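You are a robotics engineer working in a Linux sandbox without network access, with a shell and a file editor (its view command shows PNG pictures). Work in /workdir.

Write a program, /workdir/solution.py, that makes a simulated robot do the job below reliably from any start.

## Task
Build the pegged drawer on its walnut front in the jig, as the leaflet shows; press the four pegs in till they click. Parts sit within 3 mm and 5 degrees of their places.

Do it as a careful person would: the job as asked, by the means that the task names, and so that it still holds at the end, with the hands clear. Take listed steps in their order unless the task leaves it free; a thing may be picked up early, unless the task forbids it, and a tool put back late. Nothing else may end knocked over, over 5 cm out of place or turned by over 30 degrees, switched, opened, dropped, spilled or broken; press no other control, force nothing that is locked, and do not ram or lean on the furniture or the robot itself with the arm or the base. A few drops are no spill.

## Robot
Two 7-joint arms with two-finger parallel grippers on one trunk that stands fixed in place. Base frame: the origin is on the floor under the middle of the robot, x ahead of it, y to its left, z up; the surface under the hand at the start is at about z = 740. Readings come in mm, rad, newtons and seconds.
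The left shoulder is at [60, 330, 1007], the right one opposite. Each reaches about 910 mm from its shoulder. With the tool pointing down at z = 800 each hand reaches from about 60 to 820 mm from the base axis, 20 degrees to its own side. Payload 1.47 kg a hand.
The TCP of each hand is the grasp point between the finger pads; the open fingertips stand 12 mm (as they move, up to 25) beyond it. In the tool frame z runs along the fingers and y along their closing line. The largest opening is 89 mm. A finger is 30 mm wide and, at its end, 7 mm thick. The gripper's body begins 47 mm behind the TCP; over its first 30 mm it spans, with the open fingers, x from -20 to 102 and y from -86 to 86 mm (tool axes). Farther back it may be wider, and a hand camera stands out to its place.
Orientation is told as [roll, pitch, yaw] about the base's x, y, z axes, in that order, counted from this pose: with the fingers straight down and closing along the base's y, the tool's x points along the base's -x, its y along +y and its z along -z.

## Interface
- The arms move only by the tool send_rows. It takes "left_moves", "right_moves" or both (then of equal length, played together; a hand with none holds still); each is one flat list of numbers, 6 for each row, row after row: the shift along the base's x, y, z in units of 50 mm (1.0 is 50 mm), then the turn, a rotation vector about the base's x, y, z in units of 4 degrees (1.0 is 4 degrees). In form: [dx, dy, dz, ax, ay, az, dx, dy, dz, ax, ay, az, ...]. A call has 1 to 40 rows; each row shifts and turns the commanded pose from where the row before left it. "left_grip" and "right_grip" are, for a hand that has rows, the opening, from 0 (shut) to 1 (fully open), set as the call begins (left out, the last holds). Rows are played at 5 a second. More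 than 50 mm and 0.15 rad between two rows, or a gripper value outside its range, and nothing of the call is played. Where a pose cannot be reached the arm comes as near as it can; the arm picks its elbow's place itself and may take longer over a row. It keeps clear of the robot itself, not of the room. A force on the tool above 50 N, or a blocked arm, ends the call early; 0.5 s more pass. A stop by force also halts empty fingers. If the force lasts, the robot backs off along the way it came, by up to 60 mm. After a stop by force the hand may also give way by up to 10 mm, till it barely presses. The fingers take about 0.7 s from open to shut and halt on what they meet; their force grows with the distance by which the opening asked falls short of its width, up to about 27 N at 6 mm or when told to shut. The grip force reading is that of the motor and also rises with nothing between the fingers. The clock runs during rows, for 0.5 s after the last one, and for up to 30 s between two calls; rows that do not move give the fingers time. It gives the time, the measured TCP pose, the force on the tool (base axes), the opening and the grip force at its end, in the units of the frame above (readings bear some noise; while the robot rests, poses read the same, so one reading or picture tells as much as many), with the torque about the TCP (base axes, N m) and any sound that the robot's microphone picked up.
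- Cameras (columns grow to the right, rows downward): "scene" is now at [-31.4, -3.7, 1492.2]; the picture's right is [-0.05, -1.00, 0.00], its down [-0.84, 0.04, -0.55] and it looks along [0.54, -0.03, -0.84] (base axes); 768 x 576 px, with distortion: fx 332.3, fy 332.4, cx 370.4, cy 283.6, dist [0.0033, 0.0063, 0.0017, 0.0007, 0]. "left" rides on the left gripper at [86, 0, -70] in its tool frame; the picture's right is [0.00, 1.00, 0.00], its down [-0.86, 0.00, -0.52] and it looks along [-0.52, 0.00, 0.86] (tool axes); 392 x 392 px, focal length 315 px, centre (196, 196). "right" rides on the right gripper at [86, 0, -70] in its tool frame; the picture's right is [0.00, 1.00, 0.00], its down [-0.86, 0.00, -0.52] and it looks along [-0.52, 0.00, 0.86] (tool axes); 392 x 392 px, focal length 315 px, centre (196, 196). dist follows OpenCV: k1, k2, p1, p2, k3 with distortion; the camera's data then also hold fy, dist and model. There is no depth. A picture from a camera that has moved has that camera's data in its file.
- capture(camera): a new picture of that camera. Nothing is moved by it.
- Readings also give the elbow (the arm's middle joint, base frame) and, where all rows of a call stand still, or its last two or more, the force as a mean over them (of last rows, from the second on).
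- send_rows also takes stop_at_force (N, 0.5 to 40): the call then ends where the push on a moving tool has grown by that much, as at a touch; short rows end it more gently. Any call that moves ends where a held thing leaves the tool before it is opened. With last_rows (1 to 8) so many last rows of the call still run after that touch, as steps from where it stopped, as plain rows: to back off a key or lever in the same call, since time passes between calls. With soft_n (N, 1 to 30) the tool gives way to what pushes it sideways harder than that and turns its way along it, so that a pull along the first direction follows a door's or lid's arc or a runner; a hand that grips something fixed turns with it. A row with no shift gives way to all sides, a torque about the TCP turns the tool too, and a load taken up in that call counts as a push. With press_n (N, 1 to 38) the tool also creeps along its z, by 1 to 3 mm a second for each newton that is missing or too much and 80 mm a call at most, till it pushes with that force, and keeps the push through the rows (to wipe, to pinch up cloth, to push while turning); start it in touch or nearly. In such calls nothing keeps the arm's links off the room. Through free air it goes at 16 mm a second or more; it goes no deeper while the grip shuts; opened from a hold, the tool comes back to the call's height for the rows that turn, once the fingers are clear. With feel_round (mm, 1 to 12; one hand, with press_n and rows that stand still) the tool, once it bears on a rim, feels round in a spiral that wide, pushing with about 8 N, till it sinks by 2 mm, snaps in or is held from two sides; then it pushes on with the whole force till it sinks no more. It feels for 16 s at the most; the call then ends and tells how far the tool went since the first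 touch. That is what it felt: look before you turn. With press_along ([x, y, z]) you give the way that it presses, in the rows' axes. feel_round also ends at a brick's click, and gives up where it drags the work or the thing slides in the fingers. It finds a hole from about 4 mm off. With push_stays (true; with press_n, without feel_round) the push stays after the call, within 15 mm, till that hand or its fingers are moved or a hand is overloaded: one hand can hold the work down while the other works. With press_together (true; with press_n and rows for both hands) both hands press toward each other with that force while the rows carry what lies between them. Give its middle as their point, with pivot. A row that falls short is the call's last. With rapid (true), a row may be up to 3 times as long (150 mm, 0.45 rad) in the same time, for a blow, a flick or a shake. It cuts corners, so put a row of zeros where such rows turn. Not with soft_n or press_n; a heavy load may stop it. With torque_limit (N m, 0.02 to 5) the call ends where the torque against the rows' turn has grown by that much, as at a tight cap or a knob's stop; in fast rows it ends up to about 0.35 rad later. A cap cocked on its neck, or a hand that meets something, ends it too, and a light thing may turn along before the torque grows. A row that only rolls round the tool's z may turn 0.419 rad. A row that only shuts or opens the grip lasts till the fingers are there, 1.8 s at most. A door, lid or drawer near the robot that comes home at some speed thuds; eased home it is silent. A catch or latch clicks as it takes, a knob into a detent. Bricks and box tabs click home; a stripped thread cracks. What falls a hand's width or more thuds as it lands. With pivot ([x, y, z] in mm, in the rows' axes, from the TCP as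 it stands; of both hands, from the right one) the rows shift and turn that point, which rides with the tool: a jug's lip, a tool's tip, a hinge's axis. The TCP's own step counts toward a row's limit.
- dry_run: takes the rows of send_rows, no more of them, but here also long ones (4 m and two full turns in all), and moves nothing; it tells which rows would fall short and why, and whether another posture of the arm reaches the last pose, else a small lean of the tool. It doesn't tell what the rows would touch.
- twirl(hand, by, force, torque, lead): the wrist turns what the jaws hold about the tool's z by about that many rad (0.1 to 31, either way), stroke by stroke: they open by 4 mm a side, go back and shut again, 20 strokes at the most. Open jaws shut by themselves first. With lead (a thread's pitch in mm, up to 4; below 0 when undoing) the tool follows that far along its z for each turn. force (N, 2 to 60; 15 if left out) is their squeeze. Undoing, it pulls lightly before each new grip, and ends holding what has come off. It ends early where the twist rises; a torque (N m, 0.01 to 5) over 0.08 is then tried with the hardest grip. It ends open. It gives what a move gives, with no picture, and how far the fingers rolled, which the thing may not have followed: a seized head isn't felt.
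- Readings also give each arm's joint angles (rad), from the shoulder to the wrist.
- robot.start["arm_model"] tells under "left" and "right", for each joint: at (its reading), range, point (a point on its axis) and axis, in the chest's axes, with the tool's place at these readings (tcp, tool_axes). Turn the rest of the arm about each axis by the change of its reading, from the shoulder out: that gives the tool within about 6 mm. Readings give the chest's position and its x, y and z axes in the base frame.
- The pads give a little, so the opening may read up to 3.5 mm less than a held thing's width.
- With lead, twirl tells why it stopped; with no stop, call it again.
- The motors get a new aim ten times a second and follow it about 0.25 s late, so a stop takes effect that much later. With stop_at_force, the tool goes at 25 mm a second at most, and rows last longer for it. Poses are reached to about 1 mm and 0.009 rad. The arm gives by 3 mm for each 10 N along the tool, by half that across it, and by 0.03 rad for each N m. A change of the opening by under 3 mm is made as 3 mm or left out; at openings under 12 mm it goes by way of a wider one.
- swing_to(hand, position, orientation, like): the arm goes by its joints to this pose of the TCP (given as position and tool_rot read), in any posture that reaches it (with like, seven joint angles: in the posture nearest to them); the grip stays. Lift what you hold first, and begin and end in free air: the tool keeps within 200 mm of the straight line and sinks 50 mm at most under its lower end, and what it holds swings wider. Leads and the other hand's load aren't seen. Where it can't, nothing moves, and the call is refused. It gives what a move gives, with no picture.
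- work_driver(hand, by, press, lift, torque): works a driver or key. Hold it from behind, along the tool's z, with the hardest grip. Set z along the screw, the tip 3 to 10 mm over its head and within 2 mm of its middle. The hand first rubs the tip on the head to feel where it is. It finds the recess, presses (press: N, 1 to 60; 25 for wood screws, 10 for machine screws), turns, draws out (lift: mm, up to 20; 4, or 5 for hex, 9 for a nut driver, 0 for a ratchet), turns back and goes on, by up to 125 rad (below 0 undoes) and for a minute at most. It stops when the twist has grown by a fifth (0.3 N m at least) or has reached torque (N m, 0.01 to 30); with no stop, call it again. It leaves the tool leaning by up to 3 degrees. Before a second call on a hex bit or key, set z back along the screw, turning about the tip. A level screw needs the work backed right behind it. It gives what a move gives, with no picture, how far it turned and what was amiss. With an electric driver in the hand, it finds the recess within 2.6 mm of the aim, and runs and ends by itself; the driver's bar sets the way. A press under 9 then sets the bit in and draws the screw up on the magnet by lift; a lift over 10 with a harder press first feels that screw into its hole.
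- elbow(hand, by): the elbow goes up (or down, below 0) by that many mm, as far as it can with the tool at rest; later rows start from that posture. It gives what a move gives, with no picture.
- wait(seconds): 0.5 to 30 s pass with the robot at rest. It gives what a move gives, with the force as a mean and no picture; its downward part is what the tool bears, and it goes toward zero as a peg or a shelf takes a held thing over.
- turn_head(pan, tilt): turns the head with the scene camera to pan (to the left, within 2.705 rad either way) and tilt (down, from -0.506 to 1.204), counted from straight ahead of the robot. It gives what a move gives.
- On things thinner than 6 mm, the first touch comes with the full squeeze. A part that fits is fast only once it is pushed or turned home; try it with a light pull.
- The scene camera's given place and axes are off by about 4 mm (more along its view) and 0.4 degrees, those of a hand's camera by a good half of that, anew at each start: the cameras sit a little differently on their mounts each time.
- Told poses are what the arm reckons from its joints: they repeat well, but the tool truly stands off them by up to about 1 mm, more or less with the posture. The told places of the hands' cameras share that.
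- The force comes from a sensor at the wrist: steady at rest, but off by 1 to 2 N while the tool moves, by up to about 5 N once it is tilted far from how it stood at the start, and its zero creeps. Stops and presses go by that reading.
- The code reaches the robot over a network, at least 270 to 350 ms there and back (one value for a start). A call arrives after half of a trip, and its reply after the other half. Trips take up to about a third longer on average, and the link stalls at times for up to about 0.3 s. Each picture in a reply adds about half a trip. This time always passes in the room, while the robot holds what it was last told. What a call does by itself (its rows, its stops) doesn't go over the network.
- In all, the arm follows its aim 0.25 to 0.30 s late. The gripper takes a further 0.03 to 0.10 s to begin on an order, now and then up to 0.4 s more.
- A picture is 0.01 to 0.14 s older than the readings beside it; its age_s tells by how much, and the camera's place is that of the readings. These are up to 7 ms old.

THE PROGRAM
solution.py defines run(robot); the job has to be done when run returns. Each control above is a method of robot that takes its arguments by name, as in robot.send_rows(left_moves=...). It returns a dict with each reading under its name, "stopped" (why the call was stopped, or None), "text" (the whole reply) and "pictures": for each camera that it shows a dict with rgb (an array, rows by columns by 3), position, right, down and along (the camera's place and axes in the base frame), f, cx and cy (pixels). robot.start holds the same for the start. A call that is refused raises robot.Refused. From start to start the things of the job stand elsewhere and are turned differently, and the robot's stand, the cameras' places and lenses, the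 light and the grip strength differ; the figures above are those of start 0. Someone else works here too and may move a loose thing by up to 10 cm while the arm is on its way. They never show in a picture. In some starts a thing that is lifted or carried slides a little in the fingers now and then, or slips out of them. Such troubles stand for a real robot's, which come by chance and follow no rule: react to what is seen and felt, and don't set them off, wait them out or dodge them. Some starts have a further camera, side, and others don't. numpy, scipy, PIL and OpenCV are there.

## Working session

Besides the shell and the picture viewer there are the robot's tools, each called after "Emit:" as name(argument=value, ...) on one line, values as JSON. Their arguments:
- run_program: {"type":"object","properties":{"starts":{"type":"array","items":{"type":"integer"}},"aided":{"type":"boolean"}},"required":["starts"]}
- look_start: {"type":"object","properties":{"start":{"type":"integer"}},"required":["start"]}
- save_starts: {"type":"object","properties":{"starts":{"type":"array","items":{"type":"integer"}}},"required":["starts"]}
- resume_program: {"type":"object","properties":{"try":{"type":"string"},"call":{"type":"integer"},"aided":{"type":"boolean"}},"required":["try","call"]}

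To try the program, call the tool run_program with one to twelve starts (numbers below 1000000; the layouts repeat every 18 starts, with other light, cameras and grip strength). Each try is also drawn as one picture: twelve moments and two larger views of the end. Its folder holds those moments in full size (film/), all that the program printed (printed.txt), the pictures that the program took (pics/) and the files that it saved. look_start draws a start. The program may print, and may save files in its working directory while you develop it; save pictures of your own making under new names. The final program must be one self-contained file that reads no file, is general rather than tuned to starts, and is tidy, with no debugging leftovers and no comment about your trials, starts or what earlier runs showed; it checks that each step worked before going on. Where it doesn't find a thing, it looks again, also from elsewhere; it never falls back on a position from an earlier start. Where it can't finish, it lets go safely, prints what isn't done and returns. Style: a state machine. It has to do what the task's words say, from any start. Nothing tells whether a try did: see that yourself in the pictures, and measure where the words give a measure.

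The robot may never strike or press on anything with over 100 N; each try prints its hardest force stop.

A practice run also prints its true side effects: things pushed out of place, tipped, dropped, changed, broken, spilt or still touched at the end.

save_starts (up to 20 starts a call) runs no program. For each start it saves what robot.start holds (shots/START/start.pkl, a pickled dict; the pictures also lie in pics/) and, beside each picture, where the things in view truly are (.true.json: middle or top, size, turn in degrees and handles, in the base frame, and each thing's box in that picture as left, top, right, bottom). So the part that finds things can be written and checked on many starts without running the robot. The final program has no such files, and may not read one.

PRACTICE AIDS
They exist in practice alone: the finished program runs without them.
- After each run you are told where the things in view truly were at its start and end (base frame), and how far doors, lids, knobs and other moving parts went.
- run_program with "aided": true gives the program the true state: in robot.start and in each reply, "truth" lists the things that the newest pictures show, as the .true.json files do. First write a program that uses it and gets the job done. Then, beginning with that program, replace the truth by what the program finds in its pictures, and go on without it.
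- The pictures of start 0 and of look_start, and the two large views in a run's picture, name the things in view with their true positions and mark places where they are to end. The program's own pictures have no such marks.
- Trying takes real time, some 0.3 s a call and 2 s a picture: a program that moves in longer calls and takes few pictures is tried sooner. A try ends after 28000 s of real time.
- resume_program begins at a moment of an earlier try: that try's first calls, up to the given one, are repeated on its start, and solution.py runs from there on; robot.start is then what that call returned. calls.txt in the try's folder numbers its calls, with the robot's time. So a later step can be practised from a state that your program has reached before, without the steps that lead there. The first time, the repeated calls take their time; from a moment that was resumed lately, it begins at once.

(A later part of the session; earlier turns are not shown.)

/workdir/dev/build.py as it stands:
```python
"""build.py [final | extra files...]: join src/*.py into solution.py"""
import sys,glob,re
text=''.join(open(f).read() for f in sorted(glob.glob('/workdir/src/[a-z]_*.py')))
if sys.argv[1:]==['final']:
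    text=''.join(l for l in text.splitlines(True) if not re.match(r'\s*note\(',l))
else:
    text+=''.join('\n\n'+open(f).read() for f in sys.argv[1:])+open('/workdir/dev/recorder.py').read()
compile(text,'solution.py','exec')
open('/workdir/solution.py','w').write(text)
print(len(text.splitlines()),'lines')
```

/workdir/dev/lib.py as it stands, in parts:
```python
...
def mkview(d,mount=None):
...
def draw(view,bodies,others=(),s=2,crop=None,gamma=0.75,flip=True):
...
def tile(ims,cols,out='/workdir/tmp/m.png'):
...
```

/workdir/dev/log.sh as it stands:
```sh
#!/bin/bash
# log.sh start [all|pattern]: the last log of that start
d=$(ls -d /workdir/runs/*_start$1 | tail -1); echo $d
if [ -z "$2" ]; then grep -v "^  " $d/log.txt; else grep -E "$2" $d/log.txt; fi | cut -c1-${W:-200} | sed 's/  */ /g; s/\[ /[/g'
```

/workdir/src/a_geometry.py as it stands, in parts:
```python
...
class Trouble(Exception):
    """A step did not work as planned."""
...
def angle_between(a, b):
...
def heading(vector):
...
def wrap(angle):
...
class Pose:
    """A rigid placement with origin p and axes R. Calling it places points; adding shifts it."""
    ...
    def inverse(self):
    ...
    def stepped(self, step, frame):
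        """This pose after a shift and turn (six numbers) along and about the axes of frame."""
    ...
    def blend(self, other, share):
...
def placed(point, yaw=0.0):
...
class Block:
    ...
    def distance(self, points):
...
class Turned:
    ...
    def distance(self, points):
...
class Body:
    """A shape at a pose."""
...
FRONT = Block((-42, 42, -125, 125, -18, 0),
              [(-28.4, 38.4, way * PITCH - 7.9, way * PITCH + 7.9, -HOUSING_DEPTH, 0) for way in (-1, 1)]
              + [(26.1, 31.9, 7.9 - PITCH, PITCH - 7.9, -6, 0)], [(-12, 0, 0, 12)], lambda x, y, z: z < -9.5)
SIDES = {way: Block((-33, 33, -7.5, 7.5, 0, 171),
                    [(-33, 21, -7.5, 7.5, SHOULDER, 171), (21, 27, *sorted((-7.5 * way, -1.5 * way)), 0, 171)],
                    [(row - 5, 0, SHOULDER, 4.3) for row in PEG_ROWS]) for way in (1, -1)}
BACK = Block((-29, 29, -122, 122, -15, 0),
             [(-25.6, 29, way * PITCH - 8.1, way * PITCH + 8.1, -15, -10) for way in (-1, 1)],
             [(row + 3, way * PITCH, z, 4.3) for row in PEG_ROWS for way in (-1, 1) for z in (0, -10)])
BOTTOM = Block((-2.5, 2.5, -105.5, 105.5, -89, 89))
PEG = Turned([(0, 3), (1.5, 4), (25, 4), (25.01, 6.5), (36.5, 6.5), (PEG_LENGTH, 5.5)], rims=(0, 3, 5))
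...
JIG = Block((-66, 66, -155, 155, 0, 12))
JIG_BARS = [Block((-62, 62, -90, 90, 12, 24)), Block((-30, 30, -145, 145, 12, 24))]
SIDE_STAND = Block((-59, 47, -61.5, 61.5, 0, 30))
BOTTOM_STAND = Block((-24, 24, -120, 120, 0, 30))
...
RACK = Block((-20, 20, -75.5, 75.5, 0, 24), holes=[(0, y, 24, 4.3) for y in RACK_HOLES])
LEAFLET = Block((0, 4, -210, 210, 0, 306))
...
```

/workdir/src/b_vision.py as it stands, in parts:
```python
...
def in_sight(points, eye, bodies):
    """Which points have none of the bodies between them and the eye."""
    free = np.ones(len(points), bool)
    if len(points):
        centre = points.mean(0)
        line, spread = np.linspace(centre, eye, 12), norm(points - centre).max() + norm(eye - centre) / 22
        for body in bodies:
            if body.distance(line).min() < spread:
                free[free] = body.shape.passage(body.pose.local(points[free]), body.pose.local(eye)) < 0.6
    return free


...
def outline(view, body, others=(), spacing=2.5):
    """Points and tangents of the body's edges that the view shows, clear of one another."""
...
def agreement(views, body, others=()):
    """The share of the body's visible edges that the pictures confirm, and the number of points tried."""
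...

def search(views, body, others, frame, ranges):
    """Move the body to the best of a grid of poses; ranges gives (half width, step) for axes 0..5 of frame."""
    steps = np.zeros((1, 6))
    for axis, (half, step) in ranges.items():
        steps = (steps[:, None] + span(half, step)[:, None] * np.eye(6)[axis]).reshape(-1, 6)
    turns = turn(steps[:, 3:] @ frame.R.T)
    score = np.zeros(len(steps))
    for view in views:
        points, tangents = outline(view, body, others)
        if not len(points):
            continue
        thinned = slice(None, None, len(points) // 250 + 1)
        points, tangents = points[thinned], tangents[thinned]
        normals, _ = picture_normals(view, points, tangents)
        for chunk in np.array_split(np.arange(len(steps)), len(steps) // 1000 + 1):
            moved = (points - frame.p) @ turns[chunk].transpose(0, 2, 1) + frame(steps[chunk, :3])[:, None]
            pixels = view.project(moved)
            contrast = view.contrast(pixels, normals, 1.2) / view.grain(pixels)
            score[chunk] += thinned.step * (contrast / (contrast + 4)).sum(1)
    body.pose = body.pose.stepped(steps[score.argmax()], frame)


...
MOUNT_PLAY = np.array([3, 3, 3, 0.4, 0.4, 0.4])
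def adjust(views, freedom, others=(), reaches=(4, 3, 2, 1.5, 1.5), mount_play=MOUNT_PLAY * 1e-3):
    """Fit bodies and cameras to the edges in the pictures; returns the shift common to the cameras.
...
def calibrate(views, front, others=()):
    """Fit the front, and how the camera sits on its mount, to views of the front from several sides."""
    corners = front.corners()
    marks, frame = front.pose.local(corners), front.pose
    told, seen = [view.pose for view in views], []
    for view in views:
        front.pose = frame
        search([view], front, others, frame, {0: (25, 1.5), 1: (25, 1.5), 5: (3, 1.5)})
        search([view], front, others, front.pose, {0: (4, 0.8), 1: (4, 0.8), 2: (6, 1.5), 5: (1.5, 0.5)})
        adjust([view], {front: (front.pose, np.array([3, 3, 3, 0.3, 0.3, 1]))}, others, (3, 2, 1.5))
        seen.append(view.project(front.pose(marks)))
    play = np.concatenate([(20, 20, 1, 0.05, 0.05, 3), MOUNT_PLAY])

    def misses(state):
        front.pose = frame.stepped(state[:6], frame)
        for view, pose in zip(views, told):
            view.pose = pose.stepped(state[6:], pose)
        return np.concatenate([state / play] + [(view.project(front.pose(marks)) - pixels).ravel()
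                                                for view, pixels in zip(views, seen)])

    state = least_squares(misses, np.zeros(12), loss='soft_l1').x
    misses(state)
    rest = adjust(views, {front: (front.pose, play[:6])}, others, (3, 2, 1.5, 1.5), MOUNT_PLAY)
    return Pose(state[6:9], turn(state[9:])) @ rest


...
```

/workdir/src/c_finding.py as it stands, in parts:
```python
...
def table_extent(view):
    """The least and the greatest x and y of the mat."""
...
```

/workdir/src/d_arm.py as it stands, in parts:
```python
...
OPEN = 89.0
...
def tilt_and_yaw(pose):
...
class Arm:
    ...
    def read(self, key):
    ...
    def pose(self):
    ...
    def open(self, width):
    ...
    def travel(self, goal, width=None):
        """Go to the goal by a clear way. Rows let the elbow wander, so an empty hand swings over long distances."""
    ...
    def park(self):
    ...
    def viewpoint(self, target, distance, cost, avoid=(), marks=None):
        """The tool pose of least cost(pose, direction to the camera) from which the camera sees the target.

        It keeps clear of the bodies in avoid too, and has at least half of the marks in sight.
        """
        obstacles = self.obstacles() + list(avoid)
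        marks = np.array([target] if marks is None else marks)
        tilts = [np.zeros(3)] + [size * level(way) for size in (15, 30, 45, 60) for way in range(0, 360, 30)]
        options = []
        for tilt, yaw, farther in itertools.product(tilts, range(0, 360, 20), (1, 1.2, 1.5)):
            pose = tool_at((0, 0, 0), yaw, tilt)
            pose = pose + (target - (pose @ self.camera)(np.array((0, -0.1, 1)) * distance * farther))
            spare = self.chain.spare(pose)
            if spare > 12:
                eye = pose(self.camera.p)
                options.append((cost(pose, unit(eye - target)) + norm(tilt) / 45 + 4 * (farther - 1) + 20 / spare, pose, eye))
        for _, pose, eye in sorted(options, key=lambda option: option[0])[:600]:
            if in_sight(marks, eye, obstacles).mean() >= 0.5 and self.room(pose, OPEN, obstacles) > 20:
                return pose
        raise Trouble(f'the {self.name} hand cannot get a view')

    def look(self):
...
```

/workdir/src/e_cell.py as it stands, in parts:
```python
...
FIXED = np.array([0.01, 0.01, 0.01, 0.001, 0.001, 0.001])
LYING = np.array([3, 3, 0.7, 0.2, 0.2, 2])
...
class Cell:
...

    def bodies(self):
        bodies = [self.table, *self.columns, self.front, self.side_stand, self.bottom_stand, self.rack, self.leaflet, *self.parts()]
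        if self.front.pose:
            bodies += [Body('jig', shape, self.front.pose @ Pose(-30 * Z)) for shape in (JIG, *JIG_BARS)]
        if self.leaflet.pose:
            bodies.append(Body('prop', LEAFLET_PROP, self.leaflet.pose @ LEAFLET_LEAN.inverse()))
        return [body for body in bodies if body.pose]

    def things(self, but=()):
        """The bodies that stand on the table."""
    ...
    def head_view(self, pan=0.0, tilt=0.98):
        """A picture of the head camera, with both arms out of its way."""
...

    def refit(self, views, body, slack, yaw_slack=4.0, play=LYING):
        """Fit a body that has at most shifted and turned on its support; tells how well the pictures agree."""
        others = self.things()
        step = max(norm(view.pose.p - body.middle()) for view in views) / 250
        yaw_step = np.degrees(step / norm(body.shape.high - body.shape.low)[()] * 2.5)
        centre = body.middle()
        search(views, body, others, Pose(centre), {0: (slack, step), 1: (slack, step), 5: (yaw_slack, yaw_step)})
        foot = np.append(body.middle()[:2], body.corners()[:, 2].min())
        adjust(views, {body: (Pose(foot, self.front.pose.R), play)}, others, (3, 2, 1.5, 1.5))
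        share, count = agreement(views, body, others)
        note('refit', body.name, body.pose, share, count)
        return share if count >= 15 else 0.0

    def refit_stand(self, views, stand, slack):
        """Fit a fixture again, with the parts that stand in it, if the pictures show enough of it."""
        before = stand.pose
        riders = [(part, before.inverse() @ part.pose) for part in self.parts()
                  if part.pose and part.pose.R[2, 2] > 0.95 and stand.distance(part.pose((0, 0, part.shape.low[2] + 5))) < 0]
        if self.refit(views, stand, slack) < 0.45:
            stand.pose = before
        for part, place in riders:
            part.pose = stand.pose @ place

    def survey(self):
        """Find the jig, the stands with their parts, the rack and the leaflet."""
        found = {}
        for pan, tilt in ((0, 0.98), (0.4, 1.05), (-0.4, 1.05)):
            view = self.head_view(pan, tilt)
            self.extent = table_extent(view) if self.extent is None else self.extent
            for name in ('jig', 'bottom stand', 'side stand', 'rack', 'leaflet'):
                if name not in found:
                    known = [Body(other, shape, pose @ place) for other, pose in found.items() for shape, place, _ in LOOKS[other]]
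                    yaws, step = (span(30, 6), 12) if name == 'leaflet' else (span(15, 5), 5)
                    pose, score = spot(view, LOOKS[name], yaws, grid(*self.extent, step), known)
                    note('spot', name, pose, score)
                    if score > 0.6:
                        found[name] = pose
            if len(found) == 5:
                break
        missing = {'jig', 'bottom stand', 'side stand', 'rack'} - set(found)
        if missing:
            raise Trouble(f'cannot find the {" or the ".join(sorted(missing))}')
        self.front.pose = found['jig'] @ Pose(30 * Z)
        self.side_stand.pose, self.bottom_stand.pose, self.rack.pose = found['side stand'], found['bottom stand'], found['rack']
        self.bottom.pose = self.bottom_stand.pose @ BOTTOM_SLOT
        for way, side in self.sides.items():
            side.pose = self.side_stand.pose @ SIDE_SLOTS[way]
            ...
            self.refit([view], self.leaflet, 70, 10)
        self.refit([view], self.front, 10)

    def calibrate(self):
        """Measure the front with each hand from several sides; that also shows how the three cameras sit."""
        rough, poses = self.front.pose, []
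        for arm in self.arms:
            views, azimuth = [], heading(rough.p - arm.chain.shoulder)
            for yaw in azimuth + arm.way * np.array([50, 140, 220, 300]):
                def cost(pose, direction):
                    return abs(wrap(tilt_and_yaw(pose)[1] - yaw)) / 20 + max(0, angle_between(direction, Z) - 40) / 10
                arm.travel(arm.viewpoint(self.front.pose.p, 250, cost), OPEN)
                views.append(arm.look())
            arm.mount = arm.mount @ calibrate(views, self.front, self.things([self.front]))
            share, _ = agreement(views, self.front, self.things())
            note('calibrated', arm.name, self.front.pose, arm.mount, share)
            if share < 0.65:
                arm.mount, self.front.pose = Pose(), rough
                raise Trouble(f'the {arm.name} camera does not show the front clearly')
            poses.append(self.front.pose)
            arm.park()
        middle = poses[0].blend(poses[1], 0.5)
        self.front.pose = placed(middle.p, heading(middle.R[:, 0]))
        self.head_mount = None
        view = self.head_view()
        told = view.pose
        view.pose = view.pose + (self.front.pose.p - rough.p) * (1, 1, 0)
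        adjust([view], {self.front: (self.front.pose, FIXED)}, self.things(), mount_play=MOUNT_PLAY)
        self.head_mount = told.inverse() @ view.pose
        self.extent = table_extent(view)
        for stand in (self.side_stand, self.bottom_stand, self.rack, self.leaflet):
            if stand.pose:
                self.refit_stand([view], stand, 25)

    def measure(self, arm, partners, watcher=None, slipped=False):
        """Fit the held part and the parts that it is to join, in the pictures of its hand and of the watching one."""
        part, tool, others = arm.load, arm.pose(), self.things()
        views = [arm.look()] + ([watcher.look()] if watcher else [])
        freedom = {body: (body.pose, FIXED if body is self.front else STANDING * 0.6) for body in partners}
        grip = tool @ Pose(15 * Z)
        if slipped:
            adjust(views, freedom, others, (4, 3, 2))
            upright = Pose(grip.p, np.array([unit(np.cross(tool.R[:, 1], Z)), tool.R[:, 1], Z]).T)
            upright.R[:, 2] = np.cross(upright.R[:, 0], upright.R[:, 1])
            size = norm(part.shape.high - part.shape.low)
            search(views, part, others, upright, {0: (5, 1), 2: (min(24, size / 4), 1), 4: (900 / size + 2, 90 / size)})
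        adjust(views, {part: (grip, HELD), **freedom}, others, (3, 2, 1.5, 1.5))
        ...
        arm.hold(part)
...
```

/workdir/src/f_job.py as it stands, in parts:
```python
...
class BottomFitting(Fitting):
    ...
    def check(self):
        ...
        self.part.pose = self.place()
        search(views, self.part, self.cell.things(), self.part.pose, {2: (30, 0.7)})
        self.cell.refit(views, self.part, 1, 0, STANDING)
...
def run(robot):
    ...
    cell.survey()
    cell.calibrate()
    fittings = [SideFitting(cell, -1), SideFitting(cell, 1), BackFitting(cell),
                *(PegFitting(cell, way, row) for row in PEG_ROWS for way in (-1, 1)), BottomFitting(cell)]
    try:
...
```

```bash
cd /workdir; W=230 dev/log.sh 10 .
```

```text
/workdir/runs/015_start10
 send l t=1.2 p=[460.7 246.5 1070.2] tilt=[0.1 -0.1] yaw=-0.2 F=[0.3, -0.1, 0.2] w=88.7 q=[1.3 -0.4 -0.9 2. -0.3 1.4 -2.6] 
 swing l t=5.3 p=[149.6 709.7 1106.5] tilt=[0. -0.] yaw=-100.0 F=[-0.1, 0.0, 0.0] w=88.7 q=[-1.3 -0.3 -0. 1.9 -0. 1.5 0.1] 
 swing r t=9.2 p=[149.4 -710.5 1106.5] tilt=[-0.3 -0.2] yaw=100.0 F=[0.1, -0.2, -0.2] w=88.7 q=[-1.3 -0.3 -0. 1.9 -0. 1.5 0.1] 
 pic 0 scene t=11
spot jig [432.69 -45.77 740. 0. 0. 0. ] 0.79
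spot bottom stand [472.69 -355.77 740. 0. 0. 0. ] 0.89
spot side stand [472.69 239.23 740. 0. 0. 0. ] 0.92
spot rack [332.69 239.23 740. 0. 0. 0. ] 0.77
spot leaflet [581.69 175.23 740. 0. 0. 12. ] 0.85
refit leaflet [593.62 188.41 740.46 -1.99 29.84 8.93] 0.81 256
refit front [422.73 -45.54 770.13 -0.03 -0.04 1.77] 0.72 167
 swing l t=27.6 p=[398.8 -44.6 1069.9] tilt=[-0.1 -0. ] yaw=0.1 F=[0.1, -0.1, -0.1] w=88.7 q=[0.7 0.1 0.2 1.6 -0. 1.4 -2.3] 
 send l t=30.2 p=[400. -44. 926.2] tilt=[0. -0.] yaw=0.0 F=[0.2, -0.2, 0.0] w=88.7 q=[0.7 0.2 0.2 2. -0. 1. -2.3] 
 pic 1 left t=30
 send l t=36.1 p=[426.4 -69.2 926.6] tilt=[0.1 0.1] yaw=100.0 F=[0.2, -0.3, 0.1] w=88.7 q=[0.8 0.3 0.1 1.8 -0. 1.1 -0.6] 
 pic 2 left t=36
 send l t=41.3 p=[446.4 -46.5 926. ] tilt=[-0.2 0.2] yaw=179.8 F=[0.1, -0.2, 0.2] w=88.7 q=[0.9 0.3 -0.2 1.8 0.1 1.1 0.7] 
 pic 3 left t=41
 send l t=46.5 p=[429. -22.6 926.4] tilt=[-0.2 -0.3] yaw=-100.3 F=[0.2, -0.2, 0.1] w=88.7 q=[1. 0.2 -0.3 2. 0.1 1. 2.1] 
 pic 4 left t=46
calibrated left [430.4 -50.68 770.47 -0.02 -0.07 -0.48] [-0.38 -1.87 3.72 -0.28 -0.01 -0.04] 0.92
 send l t=52.5 p=[429.7 -21.9 1069.9] tilt=[-0.2 -0.4] yaw=-100.3 F=[0.1, -0.1, -0.1] w=88.7 q=[1. 0.1 -0.2 1.6 0. 1.4 2.1] 
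 swing l t=56.5 p=[149.6 709.9 1106.5] tilt=[-0.2 0. ] yaw=-99.8 F=[0.0, -0.1, 0.0] w=88.7 q=[-1.3 -0.3 -0. 1.9 -0. 1.5 0.1] 
 swing r t=60.3 p=[409.6 -43.2 1069.8] tilt=[-0.3 -0.2] yaw=-20.1 F=[0.2, 0.3, -0.3] w=88.7 q=[0.6 -0.1 0.1 1.8 0. 1.4 -2.1] 
 send r t=62.7 p=[410. -43.3 925.8] tilt=[0.2 -0.1] yaw=-19.7 F=[0.0, 0.1, 0.0] w=88.7 q=[0.6 -0. 0.1 2.2 0. 1. -2.1] 
 pic 5 right t=63
 send r t=67.8 p=[434.4 -29. 926.8] tilt=[0.3 -0. ] yaw=-99.9 F=[-0.2, 0.1, 0.2] w=88.7 q=[0.6 0.1 0.1 2.1 -0. 1. -0.7] 
 pic 6 right t=68
 send r t=73.0 p=[452.8 -50.7 926.3] tilt=[0. -0.2] yaw=-179.8 F=[0.1, 0.3, 0.1] w=88.7 q=[0.6 0.1 0. 2.1 -0. 1. 0.6] 
 pic 7 right t=73
 send r t=78.2 p=[434.9 -72.6 926.5] tilt=[-0.3 0.1] yaw=100.2 F=[-0.3, 0.1, 0.1] w=88.7 q=[0.6 -0. 0. 2.2 -0. 1. 2. ] 
 pic 8 right t=78
calibrated right [429.49 -50.94 770.79 -0.04 -0.07 0.02] [0.19 -1.96 3.42 -0.45 0.23 0.14] 0.92
 send r t=84.1 p=[434.6 -73.2 1070.3] tilt=[-0.6 0.2] yaw=100.2 F=[0.1, 0.1, -0.1] w=88.7 q=[0.6 -0.1 0. 1.8 -0. 1.4 2. ] 
 swing r t=87.5 p=[149.6 -710.3 1107. ] tilt=[0. 0.1] yaw=99.9 F=[0.1, 0.3, 0.1] w=88.7 q=[-1.3 -0.3 -0. 1.9 -0. 1.5 0.1] 
 pic 9 scene t=88
refit side stand [475.88 229.88 740.06 0.05 -0.06 -0.13] 0.85 99
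refit bottom stand [486.34 -358.24 739.94 -0.04 -0.06 -0.26] 0.68 113
refit rack [341.61 231.53 739.89 0. -0.01 -0.17] 0.88 110
refit leaflet [607.39 181.42 740.82 -1.75 29.68 9.82] 0.81 258
```

```bash
cd /workdir; cat >> dev/lib.py <<'E'
def note(*a): pass
SH={'front':FRONT,'left side':SIDES[1],'right side':SIDES[-1],'back':BACK,'bottom':BOTTOM,'peg':PEG,'side stand':SIDE_STAND,'bottom stand':BOTTOM_STAND,'rack':RACK,'leaflet':LEAFLET}
def lastrun(start): return sorted(glob.glob('/workdir/runs/*_start%d'%start))[-1]
def load(start): return pickle.load(open((lastrun(start) if isinstance(start,int) else start)+'/pics.pkl','rb'))
def bodies_of(d):
    out=[Body(n,SH[n],Pose(p,R)) for n,p,R in d['bodies'] if n in SH]
    fr=[b for b in out if b.name=='front']
    if fr: out+=[Body('jig',s,fr[0].pose@Pose(-30*Z)) for s in (JIG,*JIG_BARS)]
    return out
def view_of(d): return mkview(d,Pose(*d['mounts'][d['cam']]) if d['cam']!='scene' else None)
E
cat > tmp/a.py <<'E'
exec(open('/workdir/dev/lib.py').read())
P=load(10); d=P[9]; v=view_of(d)
B=bodies_of(d); B=[b for b in B if b.name in('front','jig')]
ims=[draw(v,B,s=6,crop=(B[0].pose.p,500)), draw(v,[],s=6,crop=(B[0].pose.p,500))]
tile([i[250:750] for i in ims],1)
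E
python3 tmp/a.py
```

```text
(no output)
```

View /workdir/tmp/m.png

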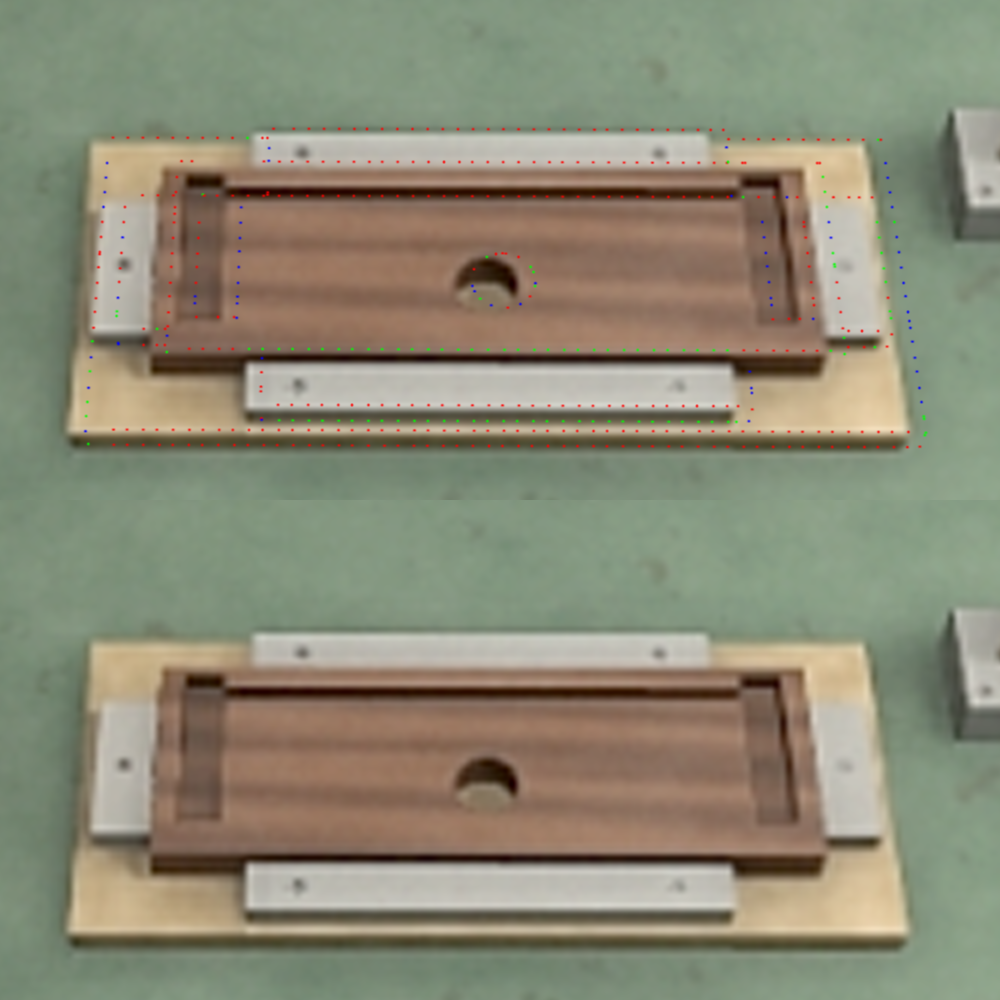

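```bash
cd /workdir; cat > dev/ed.py <<'E'
"""from ed import rep: rep(file, old, new)"""
import glob
def rep(key, old, new, n=1):
    p=glob.glob('/workdir/src/%s_*.py'%key)[0]; s=open(p).read()
    assert s.count(old)>=1, ('missing', old[:70])
    assert n==0 or s.count(old)==n, ('count', s.count(old), old[:70])
    open(p,'w').write(s.replace(old,new))
def between(key, a, b, new):
    """replace from the start of a up to (not including) b"""
    p=glob.glob('/workdir/src/%s_*.py'%key)[0]; s=open(p).read()
    assert s.count(a)==1, ('count', s.count(a), a[:70])
    i=s.index(a); j=s.index(b,i+1) if b else len(s)
    open(p,'w').write(s[:i]+new+s[j:])
E
cat > tmp/e.py <<'E'
import sys; sys.path.insert(0,'/workdir/dev')
from ed import *
rep('b','''def search(views, body, others, frame, ranges):
    """Move the body to the best''','''def search(views, bodies, others, frame, ranges):
    """Move the bodies together to the best''')
rep('b','''    for view in views:
        points, tangents = outline(view, body, others)
        if not len(points):''','''    for view, body in itertools.product(views, bodies):
        points, tangents = outline(view, body, [*bodies, *(other for other in others if other not in bodies)])
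        if not len(points):''')
rep('b','''    body.pose = body.pose.stepped(steps[score.argmax()], frame)''','''    for body in bodies:
        body.pose = body.pose.stepped(steps[score.argmax()], frame)''')
rep('b','search([view], front,','search([view], [front],',2)
rep('e','search(views, body,','search(views, [body, *riders],')
rep('e','search(views, part,','search(views, [part],')
rep('f','search(views, self.part,','search(views, [self.part],')
rep('e','yaw_slack=4.0, play=LYING):','yaw_slack=4.0, play=LYING, riders=()):')
rep('e','if self.refit(views, stand, slack) < 0.45:','if self.refit(views, stand, slack, riders=[part for part, _ in riders]) < 0.45:')
rep('e','''        self.refit([view], self.front, 10)
''','')
rep('e','''        if self.front.pose:
            bodies += [Body('jig', shape, self.front.pose @ Pose(-30 * Z)) for shape in (JIG, *JIG_BARS)]
''','''        if self.front.pose:
            bodies += self.jig()
''')
rep('e','''    def bodies(self):
''','''    def jig(self):
        return [Body('jig', shape, self.front.pose @ Pose(-30 * Z)) for shape in (JIG, *JIG_BARS)]

    def bodies(self):
''')
between('e','    def calibrate(self):','    def measure(','''    def calibrate(self):
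        """Measure the front with each hand from several sides; that also shows how the hands' cameras sit."""
        rough, poses, pictures = self.front.pose, [], []
        for arm in self.arms:
            views, azimuth = [], heading(rough.p - arm.chain.shoulder)
            for yaw, slant in zip(azimuth + arm.way * np.array([50, 140, 220, 300]), (30, 5, 40, 5)):
                def cost(pose, direction):
                    return abs(wrap(tilt_and_yaw(pose)[1] - yaw)) / 20 + abs(angle_between(direction, Z) - slant) / 10
                arm.travel(arm.viewpoint(self.front.pose.p, 250, cost), OPEN)
                views.append(arm.look())
            arm.mount = arm.mount @ calibrate(views, self.front, self.things([self.front]))
            share, _ = agreement(views, self.front, self.things())
            note('calibrated', arm.name, self.front.pose, arm.mount, share)
            if share < 0.65:
                arm.mount, self.front.pose = Pose(), rough
                raise Trouble(f'the {arm.name} camera does not show the front clearly')
            poses.append(self.front.pose)
            pictures.append(views)
            arm.park()
        middle = poses[0].blend(poses[1], 0.5)
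        self.front.pose = placed(middle.p, heading(middle.R[:, 0]))
        for arm, views in zip(self.arms, pictures):
            arm.mount = arm.mount @ adjust(views, {self.front: (self.front.pose, FIXED)}, self.things(), mount_play=MOUNT_PLAY)

    def align_head(self):
        """Find from the measured jig how the head camera sits, and measure the fixtures with it."""
        self.head_mount = None
        view = self.head_view()
        told, seen = view.pose, [Body('front', FRONT, self.front.pose), *self.jig()]
        search([view], seen, [], self.front.pose, {0: (26, 1.3), 1: (26, 1.3)})
        view.pose = told + (self.front.pose.p - seen[0].pose.p)
        adjust([view], {body: (body.pose, FIXED) for body in [self.front, *self.jig()]}, (), (2, 1.5, 1.5), MOUNT_PLAY)
        self.head_mount = told.inverse() @ view.pose
        note('head', self.head_mount)
        self.extent = table_extent(view)
        for stand in (self.side_stand, self.bottom_stand, self.rack, self.leaflet):
            if stand.pose:
                self.refit_stand([view], stand, 25)

''')
rep('f','    cell.calibrate()\n','    cell.calibrate()\n    cell.align_head()\n')
rep('d','''        marks = np.array([target] if marks is None else marks)
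''','''        marks = np.array([target] if marks is None else marks)
        screens = [body for body in obstacles if body.distance(target) > -1]
''')
rep('d','in_sight(marks, eye, obstacles)','in_sight(marks, eye, screens)')
E
python3 tmp/e.py && python3 dev/build.py
```

```text
1597 lines
```

Emit:
run_program(starts=[10])

```text
start 10: the program ran to its end; ended at 227 s after 136 calls; force stops 0; side effects: dr right is still touched; picture: runs/016_start10/film.png
truly, at the start (base frame, mm): left maple side middle [465.0, 265.0, 832.0], turned -90.0 degrees; right maple side middle [465.0, 195.0, 831.0], turned -90.0 degrees; housed maple back middle [349.0, -430.0, 748.0], turned -127.0 degrees; sliding plywood bottom middle [478.0, -360.0, 835.0], turned -90.0 degrees; button peg middle [330.0, 284.0, 763.0], turned -90.0 degrees; button peg middle [330.0, 248.0, 763.0], turned -90.0 degrees; button peg middle [330.0, 212.0, 763.0], turned -90.0 degrees; button peg middle [330.0, 176.0, 763.0], turned -90.0 degrees; leaflet middle [694.0, 199.0, 873.0], turned -81.0 degrees; grooved drawer front middle [430.0, -50.0, 761.0], turned -90.0 degrees
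truly, at the end (base frame, mm): left maple side middle [465.0, 265.0, 832.0], turned -90.0 degrees; right maple side middle [434.0, -157.0, 858.0], turned -90.0 degrees; housed maple back middle [349.0, -430.0, 748.0], turned -127.0 degrees; sliding plywood bottom middle [478.0, -360.0, 835.0], turned -90.0 degrees; button peg middle [330.0, 284.0, 763.0], turned -90.0 degrees; button peg middle [330.0, 248.0, 763.0], turned -90.0 degrees; button peg middle [330.0, 212.0, 763.0], turned -90.0 degrees; button peg middle [330.0, 176.0, 763.0], turned -90.0 degrees; grooved drawer front middle [430.0, -50.0, 761.0], turned -90.0 degrees; leaflet middle [694.0, 199.0, 873.0], turned -81.0 degrees
stopped: the right side does not go in
cpu 31 s, 40 pictures, 78 moves
```

```bash
cd /workdir; W=200 dev/log.sh 10 | tail -n +7
```

```text
refit leaflet [593.95 188.44 740.42 -1.98 29.83 8.98] 0.80 254
calibrated left [430.46 -50.76 770.07 0.02 -0.01 -0.54] [-0.6 -1.62 3.86 -0.19 -0.05 0.09] 0.88
calibrated right [429.48 -50.78 771.88 0.02 0.01 -0.29] [0.88 -0.16 2.44 -0.19 0.03 0.38] 0.89
head [5.51 0.3 -0.37 0.16 0.07 0.26]
refit side stand [467.73 230.09 740.03 0.05 -0.05 -0.3 ] 0.92 98
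refit bottom stand [475.62 -358.28 740.03 -0.07 -0.05 -0.47] 0.74 116
refit rack [332.5 232.09 739.98 0.01 -0.02 -0.37] 0.88 110
refit leaflet [598.19 180.97 740.89 -1.63 29.64 9.7 ] 0.83 259
refit side stand [464.03 228.93 742.45 0.1 -0.46 -0.4 ] 0.94 227
refit right side [462.15 194.16 748.24 0.29 -0.09 -0.31] 0.75 212
plan right side left 0.68 [0. 0. 146. 180. -0. 0.]
refit right side [465.89 194.52 747.44 0.1 -0.37 -0.24] 0.88 242
measure right side [434.26 -158.9 800.96 0.1 -0.43 -0.69] 0.85 521 in hand moved [-0.81 0.59 -0.87 0.33 -0.03 -0.08]
measure right side [434.77 -158.92 775.11 0.03 -0.32 -0.64] 0.84 559 in hand moved [-0.09 -0.32 -0.25 -0.06 -0. 0.05]
measure right side [435.24 -157.91 768.67 0.18 -0.46 -0.69] 0.84 527 in hand moved [0.57 -0.27 0.56 0.04 -0.14 -0.04]
enter right side True [1.05 0.4 -2.3 ]
measure right side [433.68 -160.6 771.08 -0.5 0.12 -0.64] 0.82 559 in hand moved [-0.52 -0.14 -0.2 -0.12 0.17 0.04]
enter right side True [-0.51 -2.29 0.1 ]
measure right side [435.53 -157.39 769.28 -0.02 -0.35 -0.32] 0.87 559 in hand moved [0.71 -0.45 -0.09 -0.09 -0.07 -0.19]
enter right side True [1.34 0.92 -1.7 ]
measure right side [434.21 -158.64 771.42 -0.06 -0.01 -0.41] 0.79 564 in hand moved [0.3 0.5 0.74 0.01 -0.06 -0.09]
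enter right side True [0.02 -0.33 0.44]
measure right side [433.59 -159.14 770.6 -0.14 -0.12 -0.15] 0.83 566 in hand moved [-0.7 -0.45 -0.51 -0.14 0.12 0.26]
enter right side True [-0.6 -0.83 -0.37]
measure right side [433.51 -156.73 770. 0.44 -0.09 -0.74] 0.84 558 in hand moved [0.06 -0.12 -0.8 0.07 -0.14 -0.08]
enter right side True [-0.68 1.58 -0.98]
measure right side [434.67 -158.55 769.85 0.23 0.02 -0.27] 0.84 520 in hand moved [0.61 0.38 0.65 0.01 0.05 -0.05]
enter right side True [0.48 -0.24 -1.13]
measure right side [435.55 -157.89 769.47 0.39 -0.09 -0.34] 0.91 556 in hand moved [0.18 0.11 0.12 0.1 -0.11 -0.01]
enter right side True [1.36 0.42 -1.5 ]
measure right side [431.51 -159.07 770.76 -0.28 0.45 -0.01] 0.85 554 in hand moved [-1.11 -0.48 0.28 -0.04 0.25 0.16]
enter right side True [-2.68 -0.77 -0.21]
measure right side [435.79 -157.09 769.86 0.27 -0.42 -0.6 ] 0.86 549 in hand moved [0.92 0.08 -0.39 -0.08 -0.29 -0.07]
enter right side True [1.6 1.22 -1.12]
measure right side [434.09 -159.73 772.18 -0.22 -0.1 -0.75] 0.80 557 in hand moved [0.45 0.26 1.52 0.02 0.15 -0.16]
enter right side True [-0.1 -1.43 1.2 ]
measure right side [434.7 -157.52 769.42 0.24 -0.21 0.02] 0.83 549 in hand moved [-0.4 -0.16 -1.46 0.01 -0.11 0.19]
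enter right side True [0.5 0.79 -1.56]
```

```bash
cd /workdir; W=170 dev/log.sh 10 . | sed -n '52,100p' | sed 's/ q=\[[^]]*\]//'; cat > tmp/a.py <<'E'
exec(open('/workdir/dev/lib.py').read())
P=load(10); ims=[]
for i in (14,15,16,17):
    d=P[i]; v=view_of(d); B=bodies_of(d)
    ims.append(draw(v,[b for b in B if b.name in('front','right side')],B,s=2))
tile(ims,2)
E
python3 tmp/a.py
```

```text
 send l t=131.8 p=[461.6 193.1 948.9] tilt=[0.3 -0. ] yaw=179.6 F=[-0.1, -0.3, -0.3] w=35.5 
 pic 11 left t=132
refit right side [465.89 194.52 747.44 0.1 -0.37 -0.24] 0.88 242
 send l t=133.4 p=[464. 194. 948.8] tilt=[0.3 -0.6] yaw=179.7 F=[0.0, -0.4, -0.1] w=35.5 
 send l t=137.1 p=[464.6 193.4 892.9] tilt=[0.3 -0.5] yaw=179.6 F=[0.0, -0.4, -0.1] w=35.5 
 send l t=138.9 p=[464.6 193.4 893.2] tilt=[0.3 -0.6] yaw=179.6 F=[0.0, -0.3, 0.1] w=15.2 
 send l t=141.9 p=[464.5 192.7 947.9] tilt=[0.3 -0.6] yaw=179.6 F=[-0.1, -0.3, -1.3] w=15.2 
 send l t=149.1 p=[433.7 -158.9 947.6] tilt=[-0.2 -0.4] yaw=179.4 F=[1.5, -0.1, -0.7] w=14.8 
 pic 12 left t=149
 pic 13 right t=149
measure right side [434.26 -158.9 800.96 0.1 -0.43 -0.69] 0.85 521 in hand moved [-0.81 0.59 -0.87 0.33 -0.03 -0.08]
 send l t=153.1 p=[434.6 -158.6 922. ] tilt=[-0.2 -0.3] yaw=179.4 F=[1.5, -0.4, -0.5] w=14.8 
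 pic 14 left t=153
 pic 15 right t=153
measure right side [434.77 -158.92 775.11 0.03 -0.32 -0.64] 0.84 559 in hand moved [-0.09 -0.32 -0.25 -0.06 -0. 0.05]
 send l t=155.3 p=[434. -158.6 921.1] tilt=[-0.2 -0.3] yaw=179.4 F=[1.6, -0.2, -0.4] w=14.8 
 send l t=156.4 p=[434. -158.6 921.1] tilt=[-0.2 -0.3] yaw=179.4 F=[1.4, -0.4, -0.2] w=14.8 
 send l t=158.2 p=[434.5 -157.6 915. ] tilt=[-0.1 -0.3] yaw=179.4 F=[1.7, 0.1, -2.2] w=14.8 stopped in row 4 (left hand): the fo
 pic 16 left t=158
 pic 17 right t=158
measure right side [435.24 -157.91 768.67 0.18 -0.46 -0.69] 0.84 527 in hand moved [0.57 -0.27 0.56 0.04 -0.14 -0.04]
enter right side True [1.05 0.4 -2.3 ]
 send l t=160.5 p=[434.2 -159. 919. ] tilt=[-0.1 -0.4] yaw=179.4 F=[1.7, 0.3, -2.1] w=14.8 
 send l t=161.5 p=[434.6 -158.4 921. ] tilt=[-0.6 -0.1] yaw=179.4 F=[1.9, 0.1, -2.5] w=14.8 
 send l t=162.6 p=[434.4 -158.1 921.2] tilt=[-0.7 -0.2] yaw=179.4 F=[1.9, -0.4, -2.4] w=14.8 
 send l t=164.3 p=[434.5 -158.7 917.6] tilt=[-0.7 0.1] yaw=179.4 F=[1.2, -0.2, 0.0] w=14.8 stopped in row 4 (left hand): the fo
 pic 18 left t=164
 pic 19 right t=164
measure right side [433.68 -160.6 771.08 -0.5 0.12 -0.64] 0.82 559 in hand moved [-0.52 -0.14 -0.2 -0.12 0.17 0.04]
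enter right side True [-0.51 -2.29 0.1 ]
 send l t=166.5 p=[433.7 -158.3 919.2] tilt=[-0.6 -0.1] yaw=179.4 F=[2.0, -0.3, -2.5] w=14.8 
 send l t=167.6 p=[434.6 -158. 920.5] tilt=[-0.2 -0.4] yaw=179.9 F=[1.9, -0.9, -1.7] w=14.8 
 send l t=168.6 p=[434.4 -157.9 920.4] tilt=[-0.2 -0.3] yaw=-180.0 F=[1.9, -1.3, -1.4] w=14.8 
 send l t=170.3 p=[434.6 -156.5 915.9] tilt=[-0.1 -0.3] yaw=179.9 F=[1.7, -0.1, -2.2] w=14.8 stopped in row 4 (left hand): the f
 pic 20 left t=170
 pic 21 right t=170
measure right side [435.53 -157.39 769.28 -0.02 -0.35 -0.32] 0.87 559 in hand moved [0.71 -0.45 -0.09 -0.09 -0.07 -0.19]
enter right side True [1.34 0.92 -1.7 ]
 send l t=172.6 p=[434.1 -157.9 918.9] tilt=[-0.1 -0.4] yaw=179.9 F=[1.7, 0.3, -2.3] w=14.8 
 send l t=173.6 p=[434. -157.7 920.7] tilt=[-0.1 -0.1] yaw=179.9 F=[2.0, -0.1, -2.5] w=14.8 
 send l t=174.7 p=[434. -157.8 921. ] tilt=[-0.1 -0.1] yaw=179.9 F=[2.0, -0.1, -2.4] w=14.8 
 send l t=176.4 p=[434. -158.1 917.3] tilt=[-0.2 0.1] yaw=179.9 F=[1.4, -0.6, -0.2] w=14.8 stopped in row 4 (left hand): the f
 pic 22 left t=176
 pic 23 right t=176
measure right side [434.21 -158.64 771.42 -0.06 -0.01 -0.41] 0.79 564 in hand moved [0.3 0.5 0.74 0.01 -0.06 -0.09]
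enter right side True [0.02 -0.33 0.44]
 send l t=178.6 p=[433.6 -157.7 919.4] tilt=[-0.1 -0.1] yaw=179.9 F=[1.1, -0.2, -2.0] w=14.8 
 send l t=179.7 p=[432.7 -157.8 919.3] tilt=[-0.2 -0.1] yaw=179.9 F=[2.0, -0.6, -2.1] w=14.8 
 send l t=180.7 p=[432.5 -157.8 919.4] tilt=[-0.2 -0.3] yaw=179.9 F=[1.8, -0.6, -2.5] w=14.8 
```

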